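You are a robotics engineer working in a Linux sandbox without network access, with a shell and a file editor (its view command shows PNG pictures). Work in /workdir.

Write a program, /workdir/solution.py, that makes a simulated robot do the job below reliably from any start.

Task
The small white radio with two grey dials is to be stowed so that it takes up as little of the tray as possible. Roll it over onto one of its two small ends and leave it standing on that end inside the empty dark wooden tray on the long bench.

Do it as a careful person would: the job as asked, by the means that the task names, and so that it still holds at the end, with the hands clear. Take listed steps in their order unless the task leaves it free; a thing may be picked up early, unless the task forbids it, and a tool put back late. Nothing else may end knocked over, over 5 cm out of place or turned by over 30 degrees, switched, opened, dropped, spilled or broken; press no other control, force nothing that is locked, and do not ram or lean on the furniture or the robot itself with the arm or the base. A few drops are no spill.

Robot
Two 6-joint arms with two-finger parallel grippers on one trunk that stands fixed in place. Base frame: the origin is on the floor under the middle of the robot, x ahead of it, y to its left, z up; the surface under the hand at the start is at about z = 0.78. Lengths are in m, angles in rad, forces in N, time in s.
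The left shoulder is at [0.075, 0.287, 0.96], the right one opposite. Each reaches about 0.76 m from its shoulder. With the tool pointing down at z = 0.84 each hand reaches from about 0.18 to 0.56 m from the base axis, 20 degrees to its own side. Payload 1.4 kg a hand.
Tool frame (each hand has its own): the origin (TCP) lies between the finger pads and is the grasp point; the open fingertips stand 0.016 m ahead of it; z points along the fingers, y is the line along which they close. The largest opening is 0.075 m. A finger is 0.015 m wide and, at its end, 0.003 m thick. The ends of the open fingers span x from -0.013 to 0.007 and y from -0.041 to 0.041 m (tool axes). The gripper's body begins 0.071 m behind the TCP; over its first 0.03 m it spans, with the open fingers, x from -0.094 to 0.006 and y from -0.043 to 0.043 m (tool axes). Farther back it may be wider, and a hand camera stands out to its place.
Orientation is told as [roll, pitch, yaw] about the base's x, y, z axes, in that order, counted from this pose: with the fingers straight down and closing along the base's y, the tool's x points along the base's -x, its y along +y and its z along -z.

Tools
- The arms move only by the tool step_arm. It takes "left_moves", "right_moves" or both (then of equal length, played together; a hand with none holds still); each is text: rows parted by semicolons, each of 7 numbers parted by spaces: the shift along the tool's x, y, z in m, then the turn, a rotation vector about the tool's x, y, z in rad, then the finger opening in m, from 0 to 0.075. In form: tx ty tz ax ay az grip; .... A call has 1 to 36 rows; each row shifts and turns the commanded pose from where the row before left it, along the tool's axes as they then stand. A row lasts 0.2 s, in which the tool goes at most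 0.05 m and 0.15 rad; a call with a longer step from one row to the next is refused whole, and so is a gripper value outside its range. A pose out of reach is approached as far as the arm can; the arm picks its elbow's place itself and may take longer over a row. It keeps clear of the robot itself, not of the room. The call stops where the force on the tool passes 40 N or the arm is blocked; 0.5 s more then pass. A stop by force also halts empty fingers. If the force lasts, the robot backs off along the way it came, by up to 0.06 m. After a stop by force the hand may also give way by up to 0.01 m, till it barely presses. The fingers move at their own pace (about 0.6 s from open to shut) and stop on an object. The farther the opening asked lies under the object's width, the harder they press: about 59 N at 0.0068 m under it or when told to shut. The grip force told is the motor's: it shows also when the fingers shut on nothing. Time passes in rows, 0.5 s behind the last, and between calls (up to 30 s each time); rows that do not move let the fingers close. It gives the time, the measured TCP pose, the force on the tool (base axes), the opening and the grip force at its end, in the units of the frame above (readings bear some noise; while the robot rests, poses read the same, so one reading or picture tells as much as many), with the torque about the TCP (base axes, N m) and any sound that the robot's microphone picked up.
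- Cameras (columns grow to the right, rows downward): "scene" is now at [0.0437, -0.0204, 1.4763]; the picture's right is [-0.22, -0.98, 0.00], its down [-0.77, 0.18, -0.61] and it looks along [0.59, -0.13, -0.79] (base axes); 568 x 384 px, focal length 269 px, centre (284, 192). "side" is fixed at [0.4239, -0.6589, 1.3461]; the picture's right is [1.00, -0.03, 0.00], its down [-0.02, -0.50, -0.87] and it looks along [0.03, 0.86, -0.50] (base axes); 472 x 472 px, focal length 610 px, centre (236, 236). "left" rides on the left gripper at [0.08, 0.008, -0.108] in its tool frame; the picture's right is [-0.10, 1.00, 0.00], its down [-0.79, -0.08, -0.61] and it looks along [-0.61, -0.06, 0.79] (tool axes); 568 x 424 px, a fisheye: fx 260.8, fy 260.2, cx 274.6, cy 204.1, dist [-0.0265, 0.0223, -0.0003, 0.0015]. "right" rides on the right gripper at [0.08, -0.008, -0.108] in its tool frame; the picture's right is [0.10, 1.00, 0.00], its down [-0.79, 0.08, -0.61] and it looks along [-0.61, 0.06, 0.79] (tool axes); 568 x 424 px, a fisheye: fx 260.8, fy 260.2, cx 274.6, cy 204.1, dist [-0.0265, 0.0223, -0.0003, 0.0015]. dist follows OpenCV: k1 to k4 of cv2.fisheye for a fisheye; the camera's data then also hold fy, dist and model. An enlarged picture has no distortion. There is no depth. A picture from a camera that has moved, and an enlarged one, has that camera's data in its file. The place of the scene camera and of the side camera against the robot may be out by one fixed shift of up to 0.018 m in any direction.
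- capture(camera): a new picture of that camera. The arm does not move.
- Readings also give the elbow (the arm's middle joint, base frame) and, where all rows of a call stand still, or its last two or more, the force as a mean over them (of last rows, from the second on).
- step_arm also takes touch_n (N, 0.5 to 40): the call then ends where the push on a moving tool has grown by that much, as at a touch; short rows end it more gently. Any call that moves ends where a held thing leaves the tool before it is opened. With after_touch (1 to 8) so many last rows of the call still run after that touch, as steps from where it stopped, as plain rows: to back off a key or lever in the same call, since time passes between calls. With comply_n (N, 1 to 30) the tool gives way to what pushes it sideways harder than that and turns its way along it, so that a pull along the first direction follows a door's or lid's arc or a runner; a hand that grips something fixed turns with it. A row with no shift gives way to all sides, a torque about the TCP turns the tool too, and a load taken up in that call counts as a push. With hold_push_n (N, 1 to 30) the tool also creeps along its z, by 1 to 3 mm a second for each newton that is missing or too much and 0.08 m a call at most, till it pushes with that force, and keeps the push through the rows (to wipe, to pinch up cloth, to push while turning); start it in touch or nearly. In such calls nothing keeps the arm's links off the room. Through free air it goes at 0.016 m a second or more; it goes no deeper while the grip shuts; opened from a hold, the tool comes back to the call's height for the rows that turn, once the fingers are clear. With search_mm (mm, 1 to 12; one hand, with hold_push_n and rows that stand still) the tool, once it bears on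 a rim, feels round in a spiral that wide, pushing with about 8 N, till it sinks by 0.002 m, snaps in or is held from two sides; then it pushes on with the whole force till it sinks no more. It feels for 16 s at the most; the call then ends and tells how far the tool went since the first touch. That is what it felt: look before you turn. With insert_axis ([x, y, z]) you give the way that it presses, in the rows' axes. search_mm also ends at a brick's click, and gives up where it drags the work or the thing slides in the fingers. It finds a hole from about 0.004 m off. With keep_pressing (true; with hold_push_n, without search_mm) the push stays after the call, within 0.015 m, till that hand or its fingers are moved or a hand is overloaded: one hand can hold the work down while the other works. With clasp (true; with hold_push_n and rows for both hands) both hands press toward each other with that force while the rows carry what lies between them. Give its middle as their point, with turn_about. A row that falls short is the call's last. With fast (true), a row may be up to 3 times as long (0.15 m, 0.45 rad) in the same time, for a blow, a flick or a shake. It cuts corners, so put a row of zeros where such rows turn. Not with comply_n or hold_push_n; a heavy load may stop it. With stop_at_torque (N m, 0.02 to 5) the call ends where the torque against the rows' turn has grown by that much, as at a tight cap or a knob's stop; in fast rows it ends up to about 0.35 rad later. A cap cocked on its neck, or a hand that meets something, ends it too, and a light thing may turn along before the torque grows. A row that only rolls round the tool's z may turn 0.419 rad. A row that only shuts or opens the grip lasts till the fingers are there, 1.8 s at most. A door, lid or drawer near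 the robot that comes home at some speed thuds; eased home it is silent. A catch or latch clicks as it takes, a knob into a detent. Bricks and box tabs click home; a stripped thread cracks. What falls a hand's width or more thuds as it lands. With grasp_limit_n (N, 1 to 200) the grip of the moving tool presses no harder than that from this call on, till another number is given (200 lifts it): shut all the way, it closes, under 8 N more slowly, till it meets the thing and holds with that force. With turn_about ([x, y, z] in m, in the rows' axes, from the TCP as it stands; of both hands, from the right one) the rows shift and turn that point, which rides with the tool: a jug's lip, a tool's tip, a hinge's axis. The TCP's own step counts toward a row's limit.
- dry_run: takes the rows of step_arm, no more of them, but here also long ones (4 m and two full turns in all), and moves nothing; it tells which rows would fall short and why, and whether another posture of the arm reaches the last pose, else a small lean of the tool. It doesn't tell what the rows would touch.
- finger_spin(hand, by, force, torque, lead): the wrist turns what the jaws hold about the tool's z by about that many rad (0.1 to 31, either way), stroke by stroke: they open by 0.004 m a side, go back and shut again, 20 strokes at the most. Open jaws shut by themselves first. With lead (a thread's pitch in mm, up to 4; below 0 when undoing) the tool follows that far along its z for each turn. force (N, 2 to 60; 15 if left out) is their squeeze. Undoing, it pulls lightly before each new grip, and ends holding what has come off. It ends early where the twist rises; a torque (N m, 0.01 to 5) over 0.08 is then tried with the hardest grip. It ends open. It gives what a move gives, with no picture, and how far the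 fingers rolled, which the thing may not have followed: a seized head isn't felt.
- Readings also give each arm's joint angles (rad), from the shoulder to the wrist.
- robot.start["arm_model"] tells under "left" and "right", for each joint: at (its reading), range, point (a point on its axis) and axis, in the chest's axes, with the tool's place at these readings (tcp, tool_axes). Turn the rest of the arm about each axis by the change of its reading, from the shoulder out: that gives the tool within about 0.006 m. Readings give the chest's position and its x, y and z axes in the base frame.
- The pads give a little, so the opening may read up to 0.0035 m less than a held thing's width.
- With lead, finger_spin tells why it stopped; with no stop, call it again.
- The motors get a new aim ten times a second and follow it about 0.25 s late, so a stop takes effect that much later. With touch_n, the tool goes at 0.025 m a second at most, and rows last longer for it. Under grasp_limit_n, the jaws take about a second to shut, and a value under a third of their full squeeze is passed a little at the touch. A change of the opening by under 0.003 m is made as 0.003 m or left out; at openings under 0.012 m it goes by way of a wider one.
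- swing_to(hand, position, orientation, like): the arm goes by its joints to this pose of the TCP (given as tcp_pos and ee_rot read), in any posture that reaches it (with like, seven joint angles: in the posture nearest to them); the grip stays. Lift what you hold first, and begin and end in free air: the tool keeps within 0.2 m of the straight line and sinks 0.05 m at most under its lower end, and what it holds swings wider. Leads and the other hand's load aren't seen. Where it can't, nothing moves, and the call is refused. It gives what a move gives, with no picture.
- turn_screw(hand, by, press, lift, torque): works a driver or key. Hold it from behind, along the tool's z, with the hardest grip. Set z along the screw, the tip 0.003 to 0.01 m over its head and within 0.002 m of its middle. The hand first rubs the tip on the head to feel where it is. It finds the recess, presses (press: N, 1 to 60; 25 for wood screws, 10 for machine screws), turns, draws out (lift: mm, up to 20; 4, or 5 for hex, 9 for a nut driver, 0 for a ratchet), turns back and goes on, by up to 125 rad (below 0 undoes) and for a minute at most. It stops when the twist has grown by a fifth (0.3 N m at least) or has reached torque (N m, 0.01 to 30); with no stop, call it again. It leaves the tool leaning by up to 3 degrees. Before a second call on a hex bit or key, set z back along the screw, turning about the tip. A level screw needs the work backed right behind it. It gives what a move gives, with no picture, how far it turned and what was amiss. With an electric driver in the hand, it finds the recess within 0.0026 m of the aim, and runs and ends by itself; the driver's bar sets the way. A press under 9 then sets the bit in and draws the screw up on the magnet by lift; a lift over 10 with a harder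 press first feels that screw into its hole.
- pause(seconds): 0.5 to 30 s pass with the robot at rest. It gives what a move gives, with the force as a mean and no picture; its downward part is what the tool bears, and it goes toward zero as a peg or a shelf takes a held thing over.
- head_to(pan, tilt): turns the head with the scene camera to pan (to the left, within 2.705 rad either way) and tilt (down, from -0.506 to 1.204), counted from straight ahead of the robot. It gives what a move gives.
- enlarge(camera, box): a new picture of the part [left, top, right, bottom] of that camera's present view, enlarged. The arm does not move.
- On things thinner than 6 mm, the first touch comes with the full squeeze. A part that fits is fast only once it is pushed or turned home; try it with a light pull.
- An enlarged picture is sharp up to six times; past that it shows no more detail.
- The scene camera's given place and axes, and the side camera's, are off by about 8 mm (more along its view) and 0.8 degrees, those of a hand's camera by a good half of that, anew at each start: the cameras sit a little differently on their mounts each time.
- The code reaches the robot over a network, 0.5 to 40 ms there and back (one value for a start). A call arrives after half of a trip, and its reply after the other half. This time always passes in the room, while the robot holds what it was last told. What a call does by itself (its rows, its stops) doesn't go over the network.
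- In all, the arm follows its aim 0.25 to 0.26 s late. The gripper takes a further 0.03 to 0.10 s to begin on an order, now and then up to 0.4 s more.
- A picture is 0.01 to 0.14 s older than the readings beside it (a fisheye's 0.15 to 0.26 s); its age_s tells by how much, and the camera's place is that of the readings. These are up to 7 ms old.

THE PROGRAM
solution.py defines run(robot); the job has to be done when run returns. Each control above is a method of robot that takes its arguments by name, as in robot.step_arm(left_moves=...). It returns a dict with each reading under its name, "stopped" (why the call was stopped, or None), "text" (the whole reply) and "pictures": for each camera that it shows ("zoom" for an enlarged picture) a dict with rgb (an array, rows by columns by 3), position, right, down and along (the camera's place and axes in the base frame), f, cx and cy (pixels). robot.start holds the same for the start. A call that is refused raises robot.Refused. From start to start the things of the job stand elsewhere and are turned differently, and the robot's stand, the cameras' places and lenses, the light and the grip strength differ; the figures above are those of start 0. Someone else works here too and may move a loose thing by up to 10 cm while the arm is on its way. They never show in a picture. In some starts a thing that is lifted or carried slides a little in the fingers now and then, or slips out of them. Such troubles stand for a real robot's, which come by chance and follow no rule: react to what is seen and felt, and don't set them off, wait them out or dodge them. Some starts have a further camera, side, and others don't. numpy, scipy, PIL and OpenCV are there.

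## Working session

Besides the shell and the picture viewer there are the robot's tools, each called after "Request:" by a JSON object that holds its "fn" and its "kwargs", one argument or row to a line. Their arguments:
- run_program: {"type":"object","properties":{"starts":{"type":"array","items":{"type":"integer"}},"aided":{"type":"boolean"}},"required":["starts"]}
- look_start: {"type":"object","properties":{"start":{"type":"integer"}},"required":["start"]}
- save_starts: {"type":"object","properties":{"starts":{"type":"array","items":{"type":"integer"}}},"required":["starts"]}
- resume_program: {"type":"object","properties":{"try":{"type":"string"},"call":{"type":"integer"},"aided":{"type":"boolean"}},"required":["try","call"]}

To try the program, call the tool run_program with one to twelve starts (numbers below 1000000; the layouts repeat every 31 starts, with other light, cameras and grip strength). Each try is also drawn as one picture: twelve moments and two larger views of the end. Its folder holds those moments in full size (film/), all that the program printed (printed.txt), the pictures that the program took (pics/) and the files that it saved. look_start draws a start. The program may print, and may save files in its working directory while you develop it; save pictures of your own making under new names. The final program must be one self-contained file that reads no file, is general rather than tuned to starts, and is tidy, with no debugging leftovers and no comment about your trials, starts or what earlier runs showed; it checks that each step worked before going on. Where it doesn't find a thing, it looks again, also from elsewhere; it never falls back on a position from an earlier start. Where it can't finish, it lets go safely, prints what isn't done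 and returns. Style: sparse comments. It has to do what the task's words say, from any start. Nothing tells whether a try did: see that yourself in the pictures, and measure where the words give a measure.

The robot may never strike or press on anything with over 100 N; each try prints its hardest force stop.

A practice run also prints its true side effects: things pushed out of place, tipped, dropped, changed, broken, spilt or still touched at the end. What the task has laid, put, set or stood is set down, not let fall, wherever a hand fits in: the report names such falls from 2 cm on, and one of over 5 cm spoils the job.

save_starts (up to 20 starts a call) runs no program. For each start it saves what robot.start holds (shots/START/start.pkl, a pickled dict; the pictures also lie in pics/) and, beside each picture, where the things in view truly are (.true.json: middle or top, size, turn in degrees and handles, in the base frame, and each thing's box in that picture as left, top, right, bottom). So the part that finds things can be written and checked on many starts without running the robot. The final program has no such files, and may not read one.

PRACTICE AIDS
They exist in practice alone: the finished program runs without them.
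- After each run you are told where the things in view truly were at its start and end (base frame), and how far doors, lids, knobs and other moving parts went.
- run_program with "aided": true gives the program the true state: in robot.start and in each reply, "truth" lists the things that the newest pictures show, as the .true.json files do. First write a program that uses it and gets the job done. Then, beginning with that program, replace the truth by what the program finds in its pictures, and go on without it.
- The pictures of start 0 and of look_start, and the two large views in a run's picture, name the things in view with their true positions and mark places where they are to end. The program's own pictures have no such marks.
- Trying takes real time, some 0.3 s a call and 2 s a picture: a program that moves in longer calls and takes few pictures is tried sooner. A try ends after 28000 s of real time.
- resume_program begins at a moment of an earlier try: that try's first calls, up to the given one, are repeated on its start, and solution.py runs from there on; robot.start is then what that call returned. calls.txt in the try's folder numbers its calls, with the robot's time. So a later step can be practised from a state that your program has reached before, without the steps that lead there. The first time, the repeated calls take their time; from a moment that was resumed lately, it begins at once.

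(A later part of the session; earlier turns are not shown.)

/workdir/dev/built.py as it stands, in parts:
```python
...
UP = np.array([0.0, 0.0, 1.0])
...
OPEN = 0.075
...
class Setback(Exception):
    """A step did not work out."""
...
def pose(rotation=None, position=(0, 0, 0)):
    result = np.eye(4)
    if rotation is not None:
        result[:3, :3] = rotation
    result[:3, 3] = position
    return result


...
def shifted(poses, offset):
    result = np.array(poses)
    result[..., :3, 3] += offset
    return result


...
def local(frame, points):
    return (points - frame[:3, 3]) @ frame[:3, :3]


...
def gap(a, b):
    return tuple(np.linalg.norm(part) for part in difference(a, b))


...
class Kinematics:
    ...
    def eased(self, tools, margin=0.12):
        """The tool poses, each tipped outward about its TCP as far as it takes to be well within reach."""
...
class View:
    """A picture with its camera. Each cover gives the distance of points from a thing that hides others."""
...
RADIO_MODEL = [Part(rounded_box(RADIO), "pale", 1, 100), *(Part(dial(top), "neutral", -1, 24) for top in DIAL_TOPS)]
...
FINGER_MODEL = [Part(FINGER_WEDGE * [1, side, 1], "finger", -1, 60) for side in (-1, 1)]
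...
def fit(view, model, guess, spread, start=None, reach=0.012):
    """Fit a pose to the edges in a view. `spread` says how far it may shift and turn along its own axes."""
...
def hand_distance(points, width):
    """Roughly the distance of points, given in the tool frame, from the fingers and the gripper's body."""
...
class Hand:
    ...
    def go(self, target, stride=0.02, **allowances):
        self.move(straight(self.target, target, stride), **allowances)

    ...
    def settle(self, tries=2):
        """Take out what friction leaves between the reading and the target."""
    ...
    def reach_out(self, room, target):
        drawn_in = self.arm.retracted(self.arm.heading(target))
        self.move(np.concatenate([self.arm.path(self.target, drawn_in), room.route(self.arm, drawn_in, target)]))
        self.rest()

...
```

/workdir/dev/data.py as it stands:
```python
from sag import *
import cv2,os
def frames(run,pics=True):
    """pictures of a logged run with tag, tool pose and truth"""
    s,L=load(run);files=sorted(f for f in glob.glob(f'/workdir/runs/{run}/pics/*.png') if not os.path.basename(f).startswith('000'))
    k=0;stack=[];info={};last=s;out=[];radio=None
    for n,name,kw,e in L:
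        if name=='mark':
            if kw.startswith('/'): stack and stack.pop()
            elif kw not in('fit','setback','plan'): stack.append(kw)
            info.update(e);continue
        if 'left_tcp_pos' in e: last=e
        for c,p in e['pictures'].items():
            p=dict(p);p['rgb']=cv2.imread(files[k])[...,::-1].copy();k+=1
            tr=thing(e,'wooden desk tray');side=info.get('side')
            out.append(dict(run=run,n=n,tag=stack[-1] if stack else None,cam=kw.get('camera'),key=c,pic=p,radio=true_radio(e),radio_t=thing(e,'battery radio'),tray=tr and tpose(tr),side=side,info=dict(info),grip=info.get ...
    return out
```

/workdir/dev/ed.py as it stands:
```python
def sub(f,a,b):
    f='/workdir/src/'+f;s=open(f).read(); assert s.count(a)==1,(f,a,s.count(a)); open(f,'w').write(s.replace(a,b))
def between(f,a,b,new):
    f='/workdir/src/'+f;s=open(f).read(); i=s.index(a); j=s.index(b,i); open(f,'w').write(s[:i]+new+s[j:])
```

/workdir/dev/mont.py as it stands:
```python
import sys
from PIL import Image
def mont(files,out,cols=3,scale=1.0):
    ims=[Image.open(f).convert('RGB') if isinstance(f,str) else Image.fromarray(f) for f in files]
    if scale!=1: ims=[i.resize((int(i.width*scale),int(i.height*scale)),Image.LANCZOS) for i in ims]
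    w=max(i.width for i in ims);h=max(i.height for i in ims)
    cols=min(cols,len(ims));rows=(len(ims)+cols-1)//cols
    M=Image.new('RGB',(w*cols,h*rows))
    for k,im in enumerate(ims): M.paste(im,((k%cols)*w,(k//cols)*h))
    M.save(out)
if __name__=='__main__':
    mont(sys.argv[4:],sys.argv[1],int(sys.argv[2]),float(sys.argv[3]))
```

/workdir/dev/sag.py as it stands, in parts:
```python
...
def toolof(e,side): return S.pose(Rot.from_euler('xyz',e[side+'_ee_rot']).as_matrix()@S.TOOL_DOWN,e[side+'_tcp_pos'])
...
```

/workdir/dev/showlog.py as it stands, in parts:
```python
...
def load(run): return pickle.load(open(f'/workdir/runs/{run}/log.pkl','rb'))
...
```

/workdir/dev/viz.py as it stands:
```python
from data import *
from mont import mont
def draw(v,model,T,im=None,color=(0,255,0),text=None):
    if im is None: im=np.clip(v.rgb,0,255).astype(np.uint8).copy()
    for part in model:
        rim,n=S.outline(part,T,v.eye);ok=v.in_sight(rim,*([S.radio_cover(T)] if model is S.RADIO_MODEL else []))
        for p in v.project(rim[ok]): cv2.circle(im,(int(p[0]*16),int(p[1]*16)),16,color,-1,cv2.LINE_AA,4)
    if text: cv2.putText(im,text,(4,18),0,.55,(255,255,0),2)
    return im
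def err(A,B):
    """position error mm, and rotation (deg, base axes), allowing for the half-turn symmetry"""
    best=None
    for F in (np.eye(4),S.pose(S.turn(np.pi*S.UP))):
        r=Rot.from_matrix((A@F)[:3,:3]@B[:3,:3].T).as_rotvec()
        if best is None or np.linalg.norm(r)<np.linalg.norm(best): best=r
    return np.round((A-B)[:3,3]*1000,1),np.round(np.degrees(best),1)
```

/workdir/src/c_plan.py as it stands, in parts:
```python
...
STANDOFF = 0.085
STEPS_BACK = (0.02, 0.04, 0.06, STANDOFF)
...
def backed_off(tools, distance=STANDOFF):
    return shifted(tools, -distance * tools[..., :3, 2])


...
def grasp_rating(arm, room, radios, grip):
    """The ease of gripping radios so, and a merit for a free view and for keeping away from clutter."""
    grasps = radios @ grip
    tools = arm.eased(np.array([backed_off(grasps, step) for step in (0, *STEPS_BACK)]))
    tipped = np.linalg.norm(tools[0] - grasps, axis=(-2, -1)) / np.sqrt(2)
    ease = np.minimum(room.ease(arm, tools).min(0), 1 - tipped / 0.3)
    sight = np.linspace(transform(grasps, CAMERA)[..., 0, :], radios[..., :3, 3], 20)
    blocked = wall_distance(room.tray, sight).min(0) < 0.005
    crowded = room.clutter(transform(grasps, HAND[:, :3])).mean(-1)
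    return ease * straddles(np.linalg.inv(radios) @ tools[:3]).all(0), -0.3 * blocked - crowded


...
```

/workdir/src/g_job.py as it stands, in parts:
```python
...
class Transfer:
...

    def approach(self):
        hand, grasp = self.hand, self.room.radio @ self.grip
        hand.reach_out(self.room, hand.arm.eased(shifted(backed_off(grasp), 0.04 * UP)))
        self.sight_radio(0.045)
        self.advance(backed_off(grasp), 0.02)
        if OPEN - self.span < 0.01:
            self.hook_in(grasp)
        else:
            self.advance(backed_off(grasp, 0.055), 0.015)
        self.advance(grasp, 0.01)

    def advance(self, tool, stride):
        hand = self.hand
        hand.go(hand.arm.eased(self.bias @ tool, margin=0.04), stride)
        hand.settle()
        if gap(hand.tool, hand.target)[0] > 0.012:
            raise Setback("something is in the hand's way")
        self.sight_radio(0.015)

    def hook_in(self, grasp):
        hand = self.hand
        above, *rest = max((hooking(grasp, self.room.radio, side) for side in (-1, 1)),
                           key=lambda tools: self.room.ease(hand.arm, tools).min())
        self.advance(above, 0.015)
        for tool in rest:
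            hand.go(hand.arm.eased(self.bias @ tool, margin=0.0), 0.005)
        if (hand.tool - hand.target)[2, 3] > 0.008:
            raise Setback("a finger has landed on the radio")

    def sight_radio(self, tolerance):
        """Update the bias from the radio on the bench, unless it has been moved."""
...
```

```bash
cd /workdir/dev; python rep.py -f 024_start0 024_start13 | cut -c1-170 | grep -v "grip \[" | head -150
```

```text
== 024_start0
   4 true radio [0.58, -0.125, 0.815] yaw -53.0 tilt 0 tray [0.45, 0.1]
   5 survey radio [0.572, -0.132, 0.815] up [0. 0. 1.] tray [0.441, 0.092]
   5 plan right lean 25 off -0.02 ease 0.55 goal [0.466, 0.093, 0.859] cam up True
       8 true radio [0.58, -0.125, 0.815] tilt 0 foot 0.78 in tool [0.004, -0.007, 0.138] w 0.0749
       8 /sight_radio bias rot [-0.9 -1.1  2.7] goal [0.466, 0.093, 0.859]
       11 true radio [0.637, -0.159, 0.815] tilt 0 foot 0.78 in tool [-0.069, 0.005, 0.134] w 0.0749
   11 SETBACK the radio is no longer where it was
       11 /sight_radio bias rot [-0.9 -1.1  2.7] goal [0.466, 0.093, 0.859]
   11 SETBACK the radio is no longer where it was
   11 SETBACK the radio is no longer where it was
     11 withdraw t 23.6 off [0.002, 0.006]
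   17 true radio [0.637, -0.159, 0.815] yaw -53.0 tilt 0 tray [0.45, 0.1]
   18 survey radio [0.63, -0.165, 0.815] up [0. 0. 1.] tray [0.441, 0.092]
   18 plan right lean 25 off -0.02 ease 0.47 goal [0.466, 0.093, 0.859] cam up True
       21 true radio [0.637, -0.159, 0.815] tilt 0 foot 0.78 in tool [0.013, -0.023, 0.135] w 0.0749
       21 /sight_radio bias rot [-1.2 -1.4  2.5] goal [0.466, 0.093, 0.859]
       25 true radio [0.637, -0.159, 0.815] tilt 0 foot 0.78 in tool [-0.014, -0.017, 0.093] w 0.0749
       25 /sight_radio bias rot [-1.3 -1.1  2.5] goal [0.466, 0.093, 0.859]
       29 true radio [0.637, -0.159, 0.815] tilt 0 foot 0.78 in tool [-0.009, -0.022, 0.078] w 0.0749
       29 /sight_radio bias rot [-1.4 -1.   2.2] goal [0.466, 0.093, 0.859]
   32 SETBACK something is in the hand's way
   32 SETBACK something is in the hand's way
     32 withdraw t 57.5 off [0.059, 0.134]
   38 true radio [0.67, -0.169, 0.815] yaw -51.0 tilt 0 tray [0.45, 0.1]
   39 survey radio [0.663, -0.176, 0.815] up [0. 0. 1.] tray [0.441, 0.092]
   39 plan right lean 35 off -0.02 ease 0.46 goal [0.441, 0.092, 0.859] cam up False
       42 true radio [0.67, -0.169, 0.815] tilt 0 foot 0.78 in tool [-0.02, 0.014, 0.134] w 0.0749
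       42 /sight_radio bias rot [-1.3 -1.4  2.1] goal [0.441, 0.092, 0.859]
       45 true radio [0.67, -0.169, 0.815] tilt 0 foot 0.78 in tool [0.003, 0.023, 0.107] w 0.0749
       45 /sight_radio bias rot [-1.7 -1.1  2.2] goal [0.441, 0.092, 0.859]
       48 true radio [0.67, -0.169, 0.815] tilt 0 foot 0.78 in tool [0.007, 0.019, 0.079] w 0.0749
       48 /sight_radio bias rot [-1.8 -0.8  1.9] goal [0.441, 0.092, 0.859]
       51 true radio [0.67, -0.169, 0.815] tilt 0 foot 0.78 in tool [0.009, 0.008, 0.024] w 0.0749
       51 /sight_radio bias rot [-1.5 -0.9  1.9] goal [0.441, 0.092, 0.859]
     51 grasp t 89.5 off [0.002, 0.005]
       57 true radio [0.672, -0.169, 0.918] tilt 12 foot 0.875 in tool [0.008, 0.009, 0.025] w 0.0608
     57 cross t 97.1 off [0.002, 0.006]
       61 true radio [0.445, 0.081, 0.908] tilt 11 foot 0.865 in tool [0.009, 0.013, 0.025] w 0.0608
       61 /sight_tray bias rot [-0.6 -1.7  1.5] goal [0.441, 0.092, 0.859]
     61 roll t 103.4 off [0.005, 0.007]
   63 SETBACK test drop 2/30
   63 SETBACK test drop 2/30
     63 withdraw t 106.2 off [0.019, 0.07]
   69 true radio [0.453, 0.106, 0.819] yaw -29.0 tilt 0 tray [0.45, 0.1]
   70 survey radio [0.443, 0.098, 0.819] up [-0. -0.  1.] tray [0.441, 0.092]
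   70 plan left lean 25 off -0.02 ease 0.83 goal [0.466, 0.118, 0.859] cam up True
       73 true radio [0.453, 0.106, 0.819] tilt 0 foot 0.784 in tool [-0.001, 0.012, 0.139] w 0.0749
       73 /sight_radio bias rot [ 2.3  2.  -2. ] goal [0.466, 0.118, 0.859]
       76 true radio [0.453, 0.106, 0.819] tilt 0 foot 0.784 in tool [-0.025, -0.009, 0.088] w 0.0749
       76 /sight_radio bias rot [ 2.3  2.2 -1.9] goal [0.466, 0.118, 0.859]
       79 true radio [0.453, 0.106, 0.819] tilt 0 foot 0.784 in tool [-0.025, -0.008, 0.055] w 0.0749
       79 /sight_radio bias rot [ 2.2  2.5 -1.8] goal [0.466, 0.118, 0.859]
       82 true radio [0.453, 0.106, 0.819] tilt 0 foot 0.784 in tool [-0.021, -0.007, 0.001] w 0.0749
       82 /sight_radio bias rot [ 2.1  2.2 -2. ] goal [0.466, 0.118, 0.859]
     82 grasp t 138.6 off [0.002, 0.003]
       87 true radio [0.452, 0.108, 0.928] tilt 0 foot 0.892 in tool [-0.018, -0.006, 0.001] w 0.0597
     87 cross t 145.3 off [0.002, 0.002]
       91 true radio [0.456, 0.113, 0.929] tilt 0 foot 0.893 in tool [-0.019, -0.007, 0.001] w 0.0597
       91 /sight_tray bias rot [ 2.5  2.5 -1.8] goal [0.466, 0.118, 0.859]
     91 roll t 148.9 off [0.005, 0.005]
       94 true radio [0.47, 0.13, 0.889] tilt 90 foot 0.812 in tool [-0.021, -0.008, 0.001] w 0.0597
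       94 /sight_tray bias rot [ 4.1  2.9 -1.3] goal [0.466, 0.118, 0.859]
     94 touch_down t 156.8 off [0.009, 0.03]
       101 true radio [0.472, 0.128, 0.859] tilt 90 foot 0.784 in tool [-0.021, -0.007, 0.002] w 0.0597
       101 /sight_tray bias rot [ 4.   3.2 -1.2] goal [0.466, 0.118, 0.859]
     101 withdraw t 164.2 off [0.002, 0.006]
   107 true radio [0.473, 0.129, 0.859] yaw 15.0 tilt 90 tray [0.45, 0.1]
   108 survey radio [0.462, 0.12, 0.859] up [-1. -0.  0.] tray [0.441, 0.092]
== 024_start13
   4 true radio [0.478, -0.107, 0.815] yaw 5.0 tilt 0 tray [0.355, 0.194]
   5 survey radio [0.465, -0.111, 0.815] up [-0.  0.  1.] tray [0.344, 0.191]
   5 plan left lean 45 off -0.02 ease 0.91 goal [0.355, 0.169, 0.859] cam up True
       8 true radio [0.478, -0.107, 0.815] tilt 0 foot 0.78 in tool [0.013, 0.006, 0.145] w 0.075
       8 /sight_radio bias rot [ 0.2 -3.1 -2.3] goal [0.355, 0.169, 0.859]
       11 true radio [0.478, -0.107, 0.815] tilt 0 foot 0.78 in tool [0.001, 0.016, 0.112] w 0.075
       11 /sight_radio bias rot [ 0.3 -2.7 -2.1] goal [0.355, 0.169, 0.859]
       14 true radio [0.478, -0.107, 0.815] tilt 0 foot 0.78 in tool [0.001, 0.015, 0.085] w 0.075
       14 /sight_radio bias rot [ 0.4 -2.4 -1.6] goal [0.355, 0.169, 0.859]
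       18 true radio [0.478, -0.107, 0.815] tilt 0 foot 0.78 in tool [0.002, 0.015, 0.028] w 0.075
       18 /sight_radio bias rot [ 0.9 -1.6 -0.6] goal [0.355, 0.169, 0.859]
     18 grasp t 29.5 off [0.003, 0.009]
       23 true radio [0.479, -0.109, 0.902] tilt 0 foot 0.867 in tool [0.004, 0.012, 0.029] w 0.0598
     23 cross t 35.4 off [0.003, 0.005]
   26 SETBACK test drop 12/16
   26 SETBACK test drop 12/16
     26 withdraw t 41.1 off [0.017, 0.067]
   32 true radio [0.379, 0.155, 0.814] yaw 17.0 tilt 90 tray [0.355, 0.194]
   33 survey radio [0.368, 0.152, 0.814] up [ 0. -1.  0.] tray [0.344, 0.191]
   33 plan right lean 25 off -0.0 ease 1.0 goal [0.49, 0.0, 0.81] cam up False
       36 true radio [0.379, 0.155, 0.814] tilt 90 foot 0.784 in tool [0.016, -0.002, 0.145] w 0.075
       36 /sight_radio bias rot [ 2.5 -0.4 -0.1] goal [0.49, 0.0, 0.81]
       39 true radio [0.379, 0.155, 0.814] tilt 90 foot 0.784 in tool [0.012, -0.019, 0.112] w 0.075
       39 /sight_radio bias rot [ 3.  -0.4 -0.1] goal [0.49, 0.0, 0.81]
       42 true radio [0.379, 0.155, 0.814] tilt 90 foot 0.784 in tool [0.016, -0.028, 0.076] w 0.075
       42 /sight_radio bias rot [ 3.  -1.  -0.1] goal [0.49, 0.0, 0.81]
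   48 SETBACK something is in the hand's way
   48 SETBACK something is in the hand's way
     48 withdraw t 78.7 off [0.021, 0.034]
   54 true radio [0.384, 0.154, 0.814] yaw 18.0 tilt 90 tray [0.355, 0.194]
   55 survey radio [0.373, 0.151, 0.814] up [ 0. -1.  0.] tray [0.344, 0.191]
   55 plan right lean 25 off -0.0 ease 1.0 goal [0.49, 0.0, 0.81] cam up False
       58 true radio [0.384, 0.154, 0.814] tilt 90 foot 0.784 in tool [0.018, -0.003, 0.144] w 0.075
       58 /sight_radio bias rot [ 2.5 -0.5 -0.1] goal [0.49, 0.0, 0.81]
       62 true radio [0.384, 0.154, 0.814] tilt 90 foot 0.784 in tool [0.01, -0.021, 0.108] w 0.075
       62 /sight_radio bias rot [ 2.5 -0.2 -0.3] goal [0.49, 0.0, 0.81]
       65 true radio [0.384, 0.154, 0.814] tilt 90 foot 0.784 in tool [0.016, -0.026, 0.075] w 0.075
       65 /sight_radio bias rot [ 2.8 -0.9 -0.1] goal [0.49, 0.0, 0.81]
       72 true radio [0.385, 0.155, 0.814] tilt 90 foot 0.784 in tool [0.012, -0.014, 0.028] w 0.075
       72 /sight_radio bias rot [ 2.7 -0.8 -0.2] goal [0.49, 0.0, 0.81]
     72 grasp t 116.2 off [0.002, 0.003]
       77 true radio [0.386, 0.159, 0.906] tilt 85 foot 0.866 in tool [0.015, -0.014, 0.029] w 0.07
     77 cross t 122.7 off [0.001, 0.007]
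     80 roll t 128.0 off [0.005, 0.006]
       83 true radio [0.491, -0.003, 0.908] tilt 91 foot 0.876 in tool [0.015, -0.007, 0.025] w 0.07
     83 touch_down t 131.8 off [0.009, 0.032]
     89 withdraw t 140.5 off [0.01, 0.048]
   95 true radio [0.497, -0.005, 0.81] yaw 20.0 tilt 90 tray [0.355, 0.194]
   96 survey radio [0.486, -0.009, 0.81] up [-0. -1.  0.] tray [0.344, 0.191]
   96 plan left lean 40 off -0.0 ease 0.64 goal [0.367, 0.147, 0.859] cam up True
       99 true radio [0.497, -0.005, 0.81] tilt 90 foot 0.78 in tool [0.02, -0.002, 0.128] w 0.0748
       99 /sight_radio bias rot [ 0.5 -3.4 -2.9] goal [0.367, 0.147, 0.859]
       102 true radio [0.497, -0.005, 0.81] tilt 90 foot 0.78 in tool [0.013, 0.013, 0.095] w 0.0748
       102 /sight_radio bias rot [-0.5 -2.6 -2.6] goal [0.367, 0.147, 0.859]
       105 true radio [0.497, -0.005, 0.81] tilt 90 foot 0.78 in tool [0.025, 0.021, 0.079] w 0.0748
       105 /sight_radio bias rot [ 1.1 -4.2 -1.6] goal [0.367, 0.147, 0.859]
       112 true radio [0.499, -0.006, 0.81] tilt 90 foot 0.78 in tool [0.013, 0.009, 0.011] w 0.0748
       112 /sight_radio bias rot [ 1.4  0.9 -1.9] goal [0.367, 0.147, 0.859]
     112 grasp t 178.7 off [0.001, 0.008]
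       117 true radio [0.502, -0.006, 0.901] tilt 90 foot 0.871 in tool [0.015, 0.008, 0.014] w 0.07
     117 cross t 184.4 off [0.003, 0.009]
       121 true radio [0.334, 0.16, 0.907] tilt 90 foot 0.876 in tool [0.014, 0.005, 0.009] w 0.07
       121 /sight_tray bias rot [ 0.9 -3.3 -2. ] goal [0.333, 0.158, 0.859]
     121 roll t 190.6 off [0.004, 0.012]
       124 true radio [0.372, 0.149, 0.909] tilt 88 foot 0.832 in tool [0.007, -0.008, -0.005] w 0.07
       124 /sight_tray bias rot [ 1.9 -4.5 -1.8] goal [0.367, 0.147, 0.859]
     124 touch_down t 197.7 off [0.006, 0.022]
       131 true radio [0.392, 0.154, 0.86] tilt 90 foot 0.784 in tool [0.007, -0.009, -0.006] w 0.07
       131 /sight_tray bias rot [ 3.  -5.1 -1.9] goal [0.367, 0.147, 0.859]
     131 withdraw t 205.7 off [0.003, 0.02]
   137 true radio [0.388, 0.158, 0.859] yaw 10.0 tilt 90 tray [0.355, 0.194]
   138 survey radio [0.377, 0.155, 0.859] up [-1.  0. -0.] tray [0.344, 0.191]
```

```bash
cd /workdir/dev; cat t24.py | head -30; cat > t33.py <<'E'
from viz import *
from S import *
run=sys.argv[1];ns=[int(a) for a in sys.argv[2:]]
s,L=load(run);ims=[]
for f in frames(run):
    if f['n'] in ns and f['key'] in('left','right'):
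        side=f['side'];pic0=dict(s['pictures'][side]);pic0['rgb']=cv2.imread(f'/workdir/runs/{run}/pics/000_{side}.png')[...,::-1].copy();t0=toolof(s,side)
        fg=fit(View(pic0),FINGER_MODEL,t0,[0.005]*3+[1e-4]*3,reach=0.015);slip=local(t0,fg.pose[:3,3])[1]*(fg.found.min()>0.25)
        tool=f['tool'];w=f['reply'][side+'_gripper_width']
        v=View(f['pic'],lambda p:hand_distance(local(tool,p),w),correction=-slip*tool[:3,1])
        end=[e for n,name,kw,e in L if name=='mark' and kw=='/sight_radio' and n==f['n']]
        im=None
        if end:
            R=end[0]['bias']@f['info']['room_radio'];im=draw(v,RADIO_MODEL,R,text=f"{f['n']} {np.round(local(tool,R[:3,3]),3)} slip {slip:.4f}")
        im=draw(v,FINGER_MODEL,tool,im,(255,0,0))
        ims.append(im)
mont(ims,'/workdir/pics/a.png')
for n,name,kw,e in L:
    if name=='step_arm' and ns[0]<=n<=ns[-1]+5: print(n,e['time_s'],e[side+'_tcp_pos'],e[side+'_ee_rot'],e[side+'_contact_force'],e[side+'_joint angles'],len(kw[side+'_moves'].split(';')))
E
python t33.py 024_start0 21 25 29
```

```text
from viz import *
run=sys.argv[1];ims=[]
for f in frames(run):
    if f['tag'] in('sight_tray',) and f['key'] in('left','right'):
        v=S.View(f['pic']);i=f['info']
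        im=draw(v,S.TRAY_MODEL,i['bias']@i['room_tray'],text=f"{run} {f['n']}")
        ims.append(im); ims.append((v.maps['tray']*255).astype(np.uint8))
mont(ims[:int(sys.argv[2])],'/workdir/pics/a.png',4,0.8)
22 48.8 [0.6044, -0.1115, 0.9035] [0.258, -0.525, -0.995] [-7.1, -3.8, -0.8] [0.393, 1.049, 0.0, 0.595, 1.112, 2.014, 1.23] 2
23 49.5 [0.6037, -0.1095, 0.9034] [0.252, -0.538, -0.99] [-0.8, -1.0, 0.8] [0.4, 1.061, 0.0, 0.574, 1.126, 2.03, 1.23] 1
24 50.2 [0.6002, -0.1118, 0.889] [0.22, -0.532, -0.974] [5.0, 2.3, 1.2] [0.4, 1.063, 0.0, 0.621, 1.105, 2.03, 1.23] 1
26 51.8 [0.6108, -0.1164, 0.8821] [0.25, -0.541, -0.99] [1.7, 1.0, 3.0] [0.384, 1.066, 0.0, 0.649, 1.037, 2.028, 1.213] 2
27 52.6 [0.6119, -0.1171, 0.88] [0.253, -0.541, -0.993] [-13.0, -4.4, 0.6] [0.382, 1.066, 0.0, 0.658, 1.026, 2.026, 1.213] 1
28 53.3 [0.6121, -0.117, 0.8797] [0.248, -0.54, -0.99] [-9.7, -3.0, 0.5] [0.382, 1.079, 0.0, 0.635, 1.042, 2.026, 1.213] 1
30 56.0 [0.634, -0.1258, 0.8796] [0.314, -0.565, -1.007] [-8.9, -0.2, 10.1] [0.354, 1.089, 0.0, 0.641, 0.942, 2.019, 1.161] 8
31 56.8 [0.6467, -0.1315, 0.8793] [0.355, -0.573, -1.047] [-4.9, 0.9, 16.2] [0.339, 1.114, 0.0, 0.607, 0.916, 2.021, 1.162] 1
32 57.5 [0.6463, -0.1316, 0.879] [0.361, -0.576, -1.051] [-0.5, 4.2, 18.2] [0.34, 1.094, 0.0, 0.649, 0.888, 2.023, 1.162] 1
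33 58.6 [0.6463, -0.1316, 0.8788] [0.361, -0.576, -1.051] [-1.2, 2.8, 17.3] [0.34, 1.094, 0.0, 0.649, 0.888, 2.025, 1.162] 3
34 61.4 [0.5872, -0.1175, 0.8836] [0.18, -0.544, -0.963] [1.0, -0.1, -2.1] [0.405, 1.005, 0.0, 0.745, 1.072, 2.053, 1.239] 11
```

View /workdir/pics/a.png

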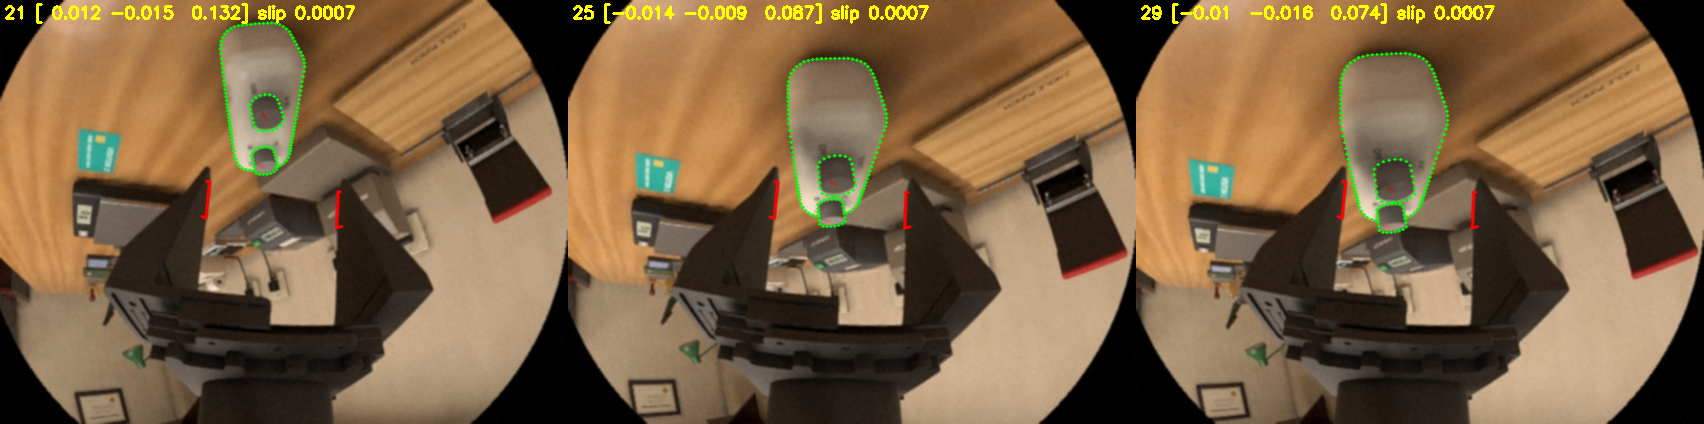

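```bash
cd /workdir/dev; python - <<'E'
from ed import *
sub('c_plan.py','''    tools = arm.eased(np.array([backed_off(grasps, step) for step in (0, *STEPS_BACK)]))
    tipped =''','''    nearest = arm.eased(grasps)
    tools = arm.eased(np.array([backed_off(nearest, step) for step in (0, *STEPS_BACK)]))
    tipped =''')
between('g_job.py','''    def approach(self):''','''    def hook_in(''','''    def approach(self):
        hand, grasp = self.hand, self.room.radio @ self.grip
        hand.reach_out(self.room, hand.arm.eased(shifted(backed_off(hand.arm.eased(grasp)), 0.04 * UP)))
        self.sight_radio(0.045)
        self.advance(grasp, STANDOFF, 0.02)
        if OPEN - self.span < 0.01:
            self.hook_in(grasp)
        else:
            self.advance(grasp, 0.055, 0.015)
        self.advance(grasp, 0.0, 0.01)

    def advance(self, tool, short_by, stride):
        """Move in along the fingers, to that far short of the pose, and look at the radio again."""
        hand = self.hand
        nearest = hand.arm.eased(self.bias @ tool, margin=0.04)
        hand.go(hand.arm.eased(backed_off(nearest, short_by), margin=0.04), stride)
        if gap(hand.tool, hand.target)[0] < 0.025:
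            hand.settle()
        if gap(hand.tool, hand.target)[0] > 0.012:
            raise Setback("something is in the hand's way")
        self.sight_radio(0.015)

''')
sub('g_job.py','self.advance(above, 0.015)','self.advance(above, 0.0, 0.015)')
E
cd ..; ./build.sh; cat dev/tplan.py; head -20 runs/024_start0/calls.txt
```

```text
1337 solution.py
from common import *
import time
from multiprocessing import Pool
def arms_of(s): return {k:S.Kinematics(s['arm_model'][k],np.array(s['chest position'])) for k in('left','right')}
yaw=lambda R:round(np.degrees(np.arctan2(R[1,0],R[0,0])))
def desc(P,radio):
    G=radio@P.grip;L=P.goal@P.grip
    return f"{P.side[0]} lean {np.degrees(np.arccos(-G[2,2])):3.0f} off {abs(P.grip[0,3]):.2f} ease {P.ease:.2f} score {P.score:.2f} "+(f"above {int(L[2,0]>0)}" if abs(P.goal[2,0])>.9 else f"RELAY to {np.round(P.goal[:2,3],2)} {yaw(P.goal)}")
def case(a):
    i,k=a;rng=np.random.default_rng(i*100+k);s=start(i);t=truth(i);tray=tpose(t['wooden desk tray']);R=tpose(t['battery radio'])
    if k:
        for _ in range(100):
            d=rng.uniform(.04,.1);an=rng.uniform(0,6.28);R2=S.shifted(R,[d*np.cos(an),d*np.sin(an),0])
            if S.inside_tray(tray,S.transform(R2,S.RADIO_CORNERS)).max()<-.02 and R2[0,3]<.65: break
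        R=R2
    room=S.Room(tray,R,lambda p:np.zeros(p.shape[:-1]));t0=time.time()
    try: P=S.choose_plan(arms_of(s),room,[])
    except S.Setback: P=None
    return i,k,R[:2,3],P,R,time.time()-t0
if __name__=='__main__':
    with Pool(2) as P: res=P.map(case,[(i,k) for i in range(31) for k in range(6)],1)
    for i,k,xy,p,R,t in res:
        d=desc(p,R) if p else 'NONE'
        if not p or p.ease<.5 or 'above 1' not in d: print(i,k,np.round(xy,2),yaw(R),d,round(t,1))
1 5.0 s step_arm
2 9.0 s step_arm
3 10.2 s head_to
4 10.2 s capture
5 11.0 s enlarge
6 19.5 s step_arm
7 21.5 s pause
8 21.5 s capture
9 22.9 s step_arm
10 23.6 s step_arm
11 23.6 s capture
12 25.2 s step_arm
13 28.0 s step_arm
14 29.2 s step_arm
15 35.8 s step_arm
16 36.8 s head_to
17 36.8 s capture
18 37.6 s enlarge
19 45.2 s step_arm
20 47.2 s pause
```

Request:
{"fn": "resume_program", "kwargs": {
  "try": "024_start0",
  "call": 15,
  "aided": true
}}

```text
start 0: the program crashed; ended at 36 s after 0 calls; force stops 0; side effects: none; picture: runs/025_start0/film.png
truly, at the start (base frame, m): battery radio middle [0.58, -0.125, 0.815], turned -53.0 degrees; wooden desk tray middle [0.45, 0.1, 0.807], turned 90.0 degrees; battery radio volume dial middle [0.558, -0.1, 0.858], turned to -0.0 degrees (shut 0.0, open 240.0); battery radio tuning dial middle [0.598, -0.153, 0.858], turned to -0.0 degrees (shut 0.0, open 270.0); visitor badge middle [0.51, -0.33, 0.78], turned -87.0 degrees; taxi receipt middle [0.52, 0.33, 0.781], its own corners [[0.48, 0.362, 0.78], [0.475, 0.306, 0.78], [0.56, 0.298, 0.78], [0.565, 0.355, 0.78]], 100% lying open
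truly, at the end (base frame, m): battery radio middle [0.637, -0.159, 0.815], turned -53.0 degrees; wooden desk tray middle [0.45, 0.1, 0.807], turned 90.0 degrees; postal scale tare key middle [0.502, -0.545, 0.81], slid to -0.0 (shut 0.0, open 0.002); visitor badge middle [0.51, -0.33, 0.78], turned -87.0 degrees; taxi receipt middle [0.52, 0.33, 0.781], its own corners [[0.48, 0.362, 0.78], [0.475, 0.306, 0.78], [0.56, 0.298, 0.78], [0.565, 0.355, 0.78]], 100% lying open; postal scale middle [0.58, -0.49, 0.799], turned -90.0 degrees; top bench drawer near the plant middle [0.438, 0.28, 0.64], slid to 0.0 (shut 0.0, open 0.39)
truly, parts that move: battery radio volume dial turns from 0 (shut) to 240 (open) degrees: -0 at the start, -0 to -0 on the way, 0 at the end; battery radio tuning dial turns from 0 (shut) to 270 (open) degrees: -0 at the start, -0 to -0 on the way, 0 at the end; top bench drawer near the plant slides from 0 (shut) to 390 (open) mm: 0 at the start, 0 to 0 on the way, 0 at the end; postal scale tare key slides from 0 (shut) to 2 (open) mm: -0 at the start, -0 to -0 on the way, -0 at the end; two-hole punch lever turns from 0 (shut) to 50 (open) degrees: -0 at the start, -0 to -0 on the way, -0 at the end
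Traceback (most recent call last):
  File "solution.py", line 1333, in run
    try: _run(LOG)
         ~~~~^^^^^
  File "solution.py", line 1269, in run
    hands = {side: Hand(robot, side) for side in ("left", "right")}
                   ~~~~^^^^^^^^^^^^^
  File "solution.py", line 831, in __init__
    view = View(robot.start["pictures"][side])
                ~~~~~~~~~~~~~~~~~~~~~~~^^^^^^
KeyError: 'left'
```

Request:
{"fn": "run_program", "kwargs": {
  "starts": [0,4],
  "aided": true
}}

```text
start 0: the program ran to its end; ended at 78 s after 45 calls; force stops 0; side effects: none; picture: runs/026_start0/film.png
truly, at the start (base frame, m): battery radio middle [0.58, -0.125, 0.815], turned -53.0 degrees; wooden desk tray middle [0.45, 0.1, 0.807], turned 90.0 degrees; battery radio volume dial middle [0.558, -0.1, 0.858], turned to -0.0 degrees (shut 0.0, open 240.0); battery radio tuning dial middle [0.598, -0.153, 0.858], turned to -0.0 degrees (shut 0.0, open 270.0); visitor badge middle [0.51, -0.33, 0.78], turned -87.0 degrees; taxi receipt middle [0.52, 0.33, 0.781], its own corners [[0.48, 0.362, 0.78], [0.475, 0.306, 0.78], [0.56, 0.298, 0.78], [0.565, 0.355, 0.78]], 100% lying open
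truly, at the end (base frame, m): battery radio middle [0.474, 0.076, 0.859], turned -6.0 degrees; wooden desk tray middle [0.45, 0.1, 0.807], turned 90.0 degrees; postal scale tare key middle [0.502, -0.545, 0.81], slid to -0.0 (shut 0.0, open 0.002); visitor badge middle [0.51, -0.33, 0.78], turned -87.0 degrees; taxi receipt middle [0.52, 0.33, 0.781], its own corners [[0.48, 0.362, 0.78], [0.475, 0.306, 0.78], [0.56, 0.298, 0.78], [0.565, 0.355, 0.78]], 100% lying open; postal scale middle [0.58, -0.49, 0.799], turned -90.0 degrees; battery radio volume dial middle [0.434, 0.094, 0.892], turned to 0.0 degrees (shut 0.0, open 240.0); battery radio tuning dial middle [0.434, 0.094, 0.826], turned to 0.0 degrees (shut 0.0, open 270.0); top bench drawer near the plant middle [0.438, 0.28, 0.64], slid to 0.0 (shut 0.0, open 0.39)
truly, parts that move: battery radio volume dial turns from 0 (shut) to 240 (open) degrees: -0 at the start, -0 to -0 on the way, 0 at the end; battery radio tuning dial turns from 0 (shut) to 270 (open) degrees: -0 at the start, -0 to -0 on the way, 0 at the end; top bench drawer near the plant slides from 0 (shut) to 390 (open) mm: 0 at the start, 0 to 0 on the way, 0 at the end; postal scale tare key slides from 0 (shut) to 2 (open) mm: -0 at the start, -0 to -0 on the way, -0 at the end; two-hole punch lever turns from 0 (shut) to 50 (open) degrees: -0 at the start, -0 to -0 on the way, -0 at the end; label printer print key slides from 0 (shut) to 2 (open) mm: -0 at the start, -0 to -0 on the way, -0 at the end; heavy stapler lever turns from 0 (shut) to 50 (open) degrees: -0 at the start, -0 to -0 on the way, -0 at the end
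Done: the radio stands on its end inside the tray.

start 4: the program ran to its end; ended at 148 s after 87 calls; force stops 0; side effects: none; picture: runs/026_start4/film.png
truly, at the start (base frame, m): battery radio middle [0.625, -0.059, 0.815], turned -162.0 degrees; wooden desk tray middle [0.475, 0.178, 0.807], turned 94.0 degrees; battery radio tuning dial middle [0.593, -0.066, 0.858], turned to -0.0 degrees (shut 0.0, open 270.0); visitor badge middle [0.56, -0.23, 0.78], turned -87.0 degrees; battery radio volume dial middle [0.656, -0.046, 0.858], turned to -0.0 degrees (shut 0.0, open 240.0)
truly, at the end (base frame, m): battery radio middle [0.424, 0.126, 0.859], turned -157.0 degrees; wooden desk tray middle [0.475, 0.178, 0.807], turned 94.0 degrees; battery radio tuning dial middle [0.38, 0.13, 0.892], turned to 0.0 degrees (shut 0.0, open 270.0); postal scale tare key middle [0.552, -0.445, 0.81], slid to -0.0 (shut 0.0, open 0.002); battery radio volume dial middle [0.38, 0.13, 0.826], turned to 0.0 degrees (shut 0.0, open 240.0); taxi receipt middle [0.57, 0.43, 0.781], its own corners [[0.53, 0.462, 0.78], [0.525, 0.406, 0.78], [0.61, 0.398, 0.78], [0.615, 0.455, 0.78]], 100% lying open; visitor badge middle [0.56, -0.23, 0.78], turned -87.0 degrees; postal scale middle [0.63, -0.39, 0.799], turned -90.0 degrees; top bench drawer near the plant middle [0.488, 0.38, 0.64], slid to 0.0 (shut 0.0, open 0.39)
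truly, parts that move: battery radio tuning dial turns from 0 (shut) to 270 (open) degrees: -0 at the start, -0 to -0 on the way, 0 at the end; battery radio volume dial turns from 0 (shut) to 240 (open) degrees: -0 at the start, -0 to -0 on the way, 0 at the end; top bench drawer near the plant slides from 0 (shut) to 390 (open) mm: 0 at the start, 0 to 0 on the way, 0 at the end; postal scale tare key slides from 0 (shut) to 2 (open) mm: -0 at the start, -0 to -0 on the way, -0 at the end; label printer print key slides from 0 (shut) to 2 (open) mm: -0 at the start, -0 to -0 on the way, -0 at the end; label printer lid turns from 0 (shut) to 95 (open) degrees: -0 at the start, -0 to -0 on the way, -0 at the end; two-hole punch lever turns from 0 (shut) to 50 (open) degrees: -0 at the start, -0 to -0 on the way, -0 at the end
Setback: the radio is no longer where it was.
Setback: the radio is no longer where it was.
Done: the radio stands on its end inside the tray.
```

```bash
cd /workdir/dev; cat common.py | head -12; python rep.py -f 026_start0 026_start4 | cut -c1-170 | grep -v "grip \[\|sight_" | head -80
```

```text
import sys,pickle,json,glob,types,numpy as np
np.set_printoptions(precision=4,suppress=True,linewidth=200)
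def load_src():
    m=types.ModuleType('S'); sys.modules['S']=m
    open('/workdir/dev/built.py','w').write(''.join(open(f).read() for f in sorted(glob.glob('/workdir/src/*.py'))))
    exec(compile(open('/workdir/dev/built.py').read(),'/workdir/dev/built.py','exec'),m.__dict__); return m
S=load_src()
def start(i): return pickle.load(open(f'/workdir/shots/{i}/start.pkl','rb'))
def truth(i):
    th={}
    for f in glob.glob(f'/workdir/shots/{i}/pics/*.true.json'):
        for t in json.load(open(f))['things']: th[t['name']]=t
== 026_start0
   4 true radio [0.58, -0.125, 0.815] yaw -53.0 tilt 0 tray [0.45, 0.1]
   5 survey radio [0.572, -0.132, 0.815] up [0. 0. 1.] tray [0.442, 0.092]
   5 plan right lean 30 off -0.02 ease 0.59 goal [0.467, 0.068, 0.859] cam up True
       8 true radio [0.58, -0.125, 0.815] tilt 0 foot 0.78 in tool [0.008, -0.005, 0.137] w 0.0749
       11 true radio [0.58, -0.125, 0.815] tilt 0 foot 0.78 in tool [-0.013, -0.012, 0.104] w 0.0749
       14 true radio [0.58, -0.125, 0.815] tilt 0 foot 0.78 in tool [-0.014, -0.01, 0.076] w 0.0749
       17 true radio [0.58, -0.125, 0.815] tilt 0 foot 0.78 in tool [-0.014, -0.006, 0.016] w 0.0749
     17 grasp t 29.4 off [0.002, 0.005]
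       22 true radio [0.582, -0.124, 0.915] tilt 8 foot 0.874 in tool [-0.013, -0.004, 0.019] w 0.0597
     22 cross t 36.1 off [0.001, 0.006]
       26 true radio [0.466, 0.061, 0.909] tilt 8 foot 0.868 in tool [-0.012, -0.008, 0.02] w 0.0597
     26 roll t 41.6 off [0.005, 0.005]
       30 true radio [0.478, 0.073, 0.882] tilt 87 foot 0.805 in tool [-0.02, 0.009, 0.024] w 0.0597
     30 touch_down t 52.9 off [0.003, 0.006]
       37 true radio [0.475, 0.075, 0.86] tilt 89 foot 0.784 in tool [-0.018, 0.009, 0.023] w 0.0597
     37 withdraw t 60.4 off [0.0, 0.008]
   44 true radio [0.474, 0.076, 0.859] yaw -6.0 tilt 90 tray [0.45, 0.1]
   45 survey radio [0.465, 0.067, 0.859] up [-1. -0. -0.] tray [0.442, 0.092]
== 026_start4
   4 true radio [0.625, -0.059, 0.815] yaw -162.0 tilt 0 tray [0.475, 0.178]
   5 survey radio [0.618, -0.052, 0.815] up [-0. -0.  1.] tray [0.469, 0.186]
   5 plan left lean 45 off 0.03 ease 0.4 goal [0.469, 0.186, 0.859] cam up True
       8 true radio [0.625, -0.059, 0.815] tilt 0 foot 0.78 in tool [0.013, -0.003, 0.143] w 0.0751
       11 true radio [0.625, -0.059, 0.815] tilt 0 foot 0.78 in tool [-0.018, -0.008, 0.097] w 0.0751
       15 true radio [0.632, -0.06, 0.815] tilt 0 foot 0.78 in tool [-0.012, -0.006, 0.071] w 0.0751
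       19 true radio [0.633, -0.059, 0.815] tilt 0 foot 0.78 in tool [-0.015, 0.001, 0.012] w 0.0751
   19 SETBACK the radio is no longer where it was
   19 SETBACK the radio is no longer where it was
   19 SETBACK the radio is no longer where it was
     19 withdraw t 31.0 off [0.003, 0.006]
   25 true radio [0.63, -0.056, 0.815] yaw -162.0 tilt 0 tray [0.475, 0.178]
   26 survey radio [0.623, -0.049, 0.815] up [ 0. -0.  1.] tray [0.469, 0.186]
   26 plan left lean 45 off 0.03 ease 0.4 goal [0.469, 0.186, 0.859] cam up True
       29 true radio [0.63, -0.056, 0.815] tilt 0 foot 0.78 in tool [0.014, -0.0, 0.144] w 0.0751
       32 true radio [0.63, -0.056, 0.815] tilt 0 foot 0.78 in tool [-0.017, -0.008, 0.097] w 0.0751
       36 true radio [0.642, -0.057, 0.815] tilt 0 foot 0.78 in tool [-0.018, -0.003, 0.077] w 0.0751
   36 SETBACK the radio is no longer where it was
   36 SETBACK the radio is no longer where it was
   36 SETBACK the radio is no longer where it was
     36 withdraw t 61.2 off [0.01, 0.039]
   42 true radio [0.642, -0.057, 0.815] yaw -156.0 tilt 0 tray [0.475, 0.178]
   43 survey radio [0.635, -0.049, 0.815] up [-0.  0.  1.] tray [0.469, 0.186]
   43 plan right lean 35 off 0.04 ease 0.47 goal [0.423, 0.133, 0.859] cam up True
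       46 true radio [0.642, -0.057, 0.815] tilt 0 foot 0.78 in tool [-0.012, -0.011, 0.15] w 0.0751
       49 true radio [0.642, -0.057, 0.815] tilt 0 foot 0.78 in tool [-0.038, 0.005, 0.096] w 0.0751
       53 true radio [0.642, -0.057, 0.815] tilt 0 foot 0.78 in tool [-0.031, 0.007, 0.066] w 0.0751
       56 true radio [0.642, -0.057, 0.815] tilt 0 foot 0.78 in tool [-0.031, 0.005, 0.011] w 0.0751
     56 grasp t 92.8 off [0.002, 0.004]
       61 true radio [0.64, -0.06, 0.932] tilt 4 foot 0.892 in tool [-0.029, 0.003, 0.013] w 0.0598
     61 cross t 100.3 off [0.003, 0.005]
       65 true radio [0.413, 0.132, 0.918] tilt 3 foot 0.88 in tool [-0.032, 0.007, 0.017] w 0.0598
   66 true radio [0.413, 0.132, 0.918] yaw -128.0 tilt 3 tray [0.475, 0.178]
     66 roll t 106.3 off [0.005, 0.02]
       69 true radio [0.414, 0.142, 0.905] tilt 90 foot 0.829 in tool [-0.034, -0.007, 0.013] w 0.0598
     69 touch_down t 115.4 off [0.01, 0.028]
       77 true radio [0.425, 0.126, 0.859] tilt 89 foot 0.784 in tool [-0.034, -0.007, 0.012] w 0.0598
     77 withdraw t 123.6 off [0.002, 0.007]
   84 true radio [0.424, 0.126, 0.859] yaw -157.0 tilt 90 tray [0.475, 0.178]
   87 survey radio [0.417, 0.132, 0.859] up [ 1.  0. -0.] tray [0.469, 0.186]
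```

```bash
cd /workdir/dev; python t33.py 026_start4 8 11 15 19 32 36; python rep.py -f 024_start4 | cut -c1-170 | head -20
```

```text
9 22.9 [0.538, -0.0708, 0.8702] [-0.246, -0.888, 0.484] [-3.4, 3.3, 2.2] [0.794, 0.983, 0.0, 0.991, 0.532, 2.278, 0.918] 3
10 23.6 [0.5374, -0.0683, 0.86] [-0.241, -0.878, 0.47] [3.3, -3.5, 2.0] [0.789, 0.981, 0.0, 1.031, 0.494, 2.262, 0.909] 1
12 25.3 [0.5608, -0.0715, 0.8497] [-0.279, -0.888, 0.5] [0.9, -2.0, 1.3] [0.763, 1.066, 0.0, 0.927, 0.469, 2.248, 0.88] 3
13 26.0 [0.5675, -0.0667, 0.8479] [-0.295, -0.895, 0.522] [-2.6, 0.4, 3.3] [0.75, 1.072, 0.0, 0.929, 0.449, 2.25, 0.876] 1
14 26.7 [0.5677, -0.067, 0.8475] [-0.295, -0.897, 0.524] [-4.6, 4.4, 2.6] [0.752, 1.073, 0.0, 0.927, 0.447, 2.253, 0.878] 1
16 29.5 [0.6132, -0.0666, 0.8137] [-0.304, -0.936, 0.51] [-4.8, 3.2, 1.6] [0.703, 1.311, 0.0, 0.627, 0.435, 2.232, 0.782] 9
17 30.3 [0.6156, -0.0659, 0.8117] [-0.306, -0.937, 0.513] [-11.3, 8.2, 2.2] [0.7, 1.326, 0.0, 0.606, 0.438, 2.234, 0.78] 1
18 31.0 [0.6156, -0.0652, 0.8102] [-0.304, -0.937, 0.513] [-3.3, 1.9, 0.4] [0.698, 1.325, 0.0, 0.613, 0.433, 2.232, 0.78] 1
20 32.7 [0.6157, -0.0651, 0.8102] [-0.304, -0.937, 0.513] [-2.1, 1.1, 0.7] [0.698, 1.325, 0.0, 0.613, 0.433, 2.232, 0.778] 3
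21 35.4 [0.5487, -0.0745, 0.8493] [-0.29, -0.925, 0.495] [4.3, -5.1, -1.3] [0.789, 1.012, 0.0, 1.054, 0.372, 2.283, 0.867] 11
22 36.5 [0.5333, -0.0741, 0.8818] [-0.26, -0.92, 0.469] [0.6, 1.3, -3.3] [0.81, 0.939, 0.0, 1.047, 0.483, 2.297, 0.888] 3
23 43.8 [0.2674, 0.4237, 1.0102] [0.0, 0.0, 0.55] [-1.1, -2.0, -1.3] [-0.539, 0.056, 0.0, 1.648, 1.436, 1.571, 0.012] 34
27 53.8 [0.5264, -0.0724, 0.9155] [-0.22, -0.883, 0.464] [-5.3, 6.0, -0.3] [0.813, 0.946, 0.0, 0.867, 0.724, 2.29, 0.941] 31
30 57.4 [0.5428, -0.0685, 0.8694] [-0.282, -0.89, 0.513] [-3.0, 4.1, 1.6] [0.785, 0.972, 0.0, 1.025, 0.483, 2.271, 0.913] 3
31 58.1 [0.5422, -0.0655, 0.8596] [-0.263, -0.89, 0.492] [1.5, -1.8, 1.7] [0.782, 0.976, 0.0, 1.054, 0.456, 2.267, 0.901] 1
33 59.7 [0.5647, -0.0682, 0.8466] [-0.272, -0.892, 0.495] [-10.9, 8.7, 1.5] [0.756, 1.075, 0.0, 0.922, 0.463, 2.248, 0.871] 3
34 60.4 [0.5683, -0.0683, 0.8469] [-0.295, -0.893, 0.517] [-3.5, 0.1, 2.5] [0.75, 1.077, 0.0, 0.923, 0.445, 2.244, 0.871] 1
35 61.2 [0.5706, -0.0684, 0.846] [-0.318, -0.899, 0.536] [-10.4, 8.3, 3.5] [0.749, 1.077, 0.0, 0.934, 0.419, 2.246, 0.871] 1
37 62.9 [0.5707, -0.0685, 0.8462] [-0.318, -0.899, 0.536] [-4.6, 2.6, 3.1] [0.749, 1.077, 0.0, 0.934, 0.419, 2.246, 0.871] 3
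38 65.6 [0.5037, -0.0736, 0.8802] [-0.237, -0.883, 0.473] [3.4, -2.7, -1.6] [0.845, 0.878, 0.0, 1.133, 0.538, 2.302, 0.972] 11
39 66.7 [0.4897, -0.0737, 0.9157] [-0.223, -0.88, 0.461] [1.5, -0.2, -2.4] [0.866, 0.82, 0.0, 1.089, 0.663, 2.313, 0.995] 3
40 73.7 [0.2663, 0.4245, 1.0093] [0.001, -0.004, 0.548] [-0.9, -1.0, 0.2] [-0.543, 0.051, 0.0, 1.658, 1.431, 1.573, 0.007] 32
== 024_start4
   4 true radio [0.625, -0.059, 0.815] yaw -162.0 tilt 0 tray [0.475, 0.178]
   5 survey radio [0.618, -0.051, 0.815] up [ 0. -0.  1.] tray [0.469, 0.186]
   5 plan left lean 45 off 0.03 ease 0.4 goal [0.469, 0.186, 0.859] cam up True
       8 true radio [0.625, -0.059, 0.815] tilt 0 foot 0.78 in tool [0.021, 0.008, 0.144] w 0.0751
       8 /sight_radio bias rot [ 1.3  3.2 -1. ] goal [0.469, 0.186, 0.859]
       12 true radio [0.686, -0.121, 0.815] tilt 0 foot 0.78 in tool [-0.029, -0.075, 0.132] w 0.0751
   12 SETBACK the radio is no longer where it was
       12 /sight_radio bias rot [ 1.3  3.2 -1. ] goal [0.469, 0.186, 0.859]
   12 SETBACK the radio is no longer where it was
   12 SETBACK the radio is no longer where it was
     12 withdraw t 24.7 off [0.002, 0.008]
   18 true radio [0.686, -0.121, 0.815] yaw -161.0 tilt 0 tray [0.475, 0.178]
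   19 survey radio [0.679, -0.114, 0.815] up [-0.  0.  1.] tray [0.469, 0.186]
   19 plan right lean 40 off 0.03 ease 0.58 goal [0.423, 0.133, 0.859] cam up True
       22 true radio [0.686, -0.121, 0.815] tilt 0 foot 0.78 in tool [-0.002, -0.009, 0.144] w 0.0751
       22 /sight_radio bias rot [ 1.4  3.1 -3.6] goal [0.423, 0.133, 0.859]
       25 true radio [0.686, -0.121, 0.815] tilt 0 foot 0.78 in tool [-0.027, 0.003, 0.093] w 0.0751
       25 /sight_radio bias rot [ 1.5  3.4 -3.6] goal [0.423, 0.133, 0.859]
       28 true radio [0.686, -0.121, 0.815] tilt 0 foot 0.78 in tool [-0.022, 0.004, 0.064] w 0.0751
```

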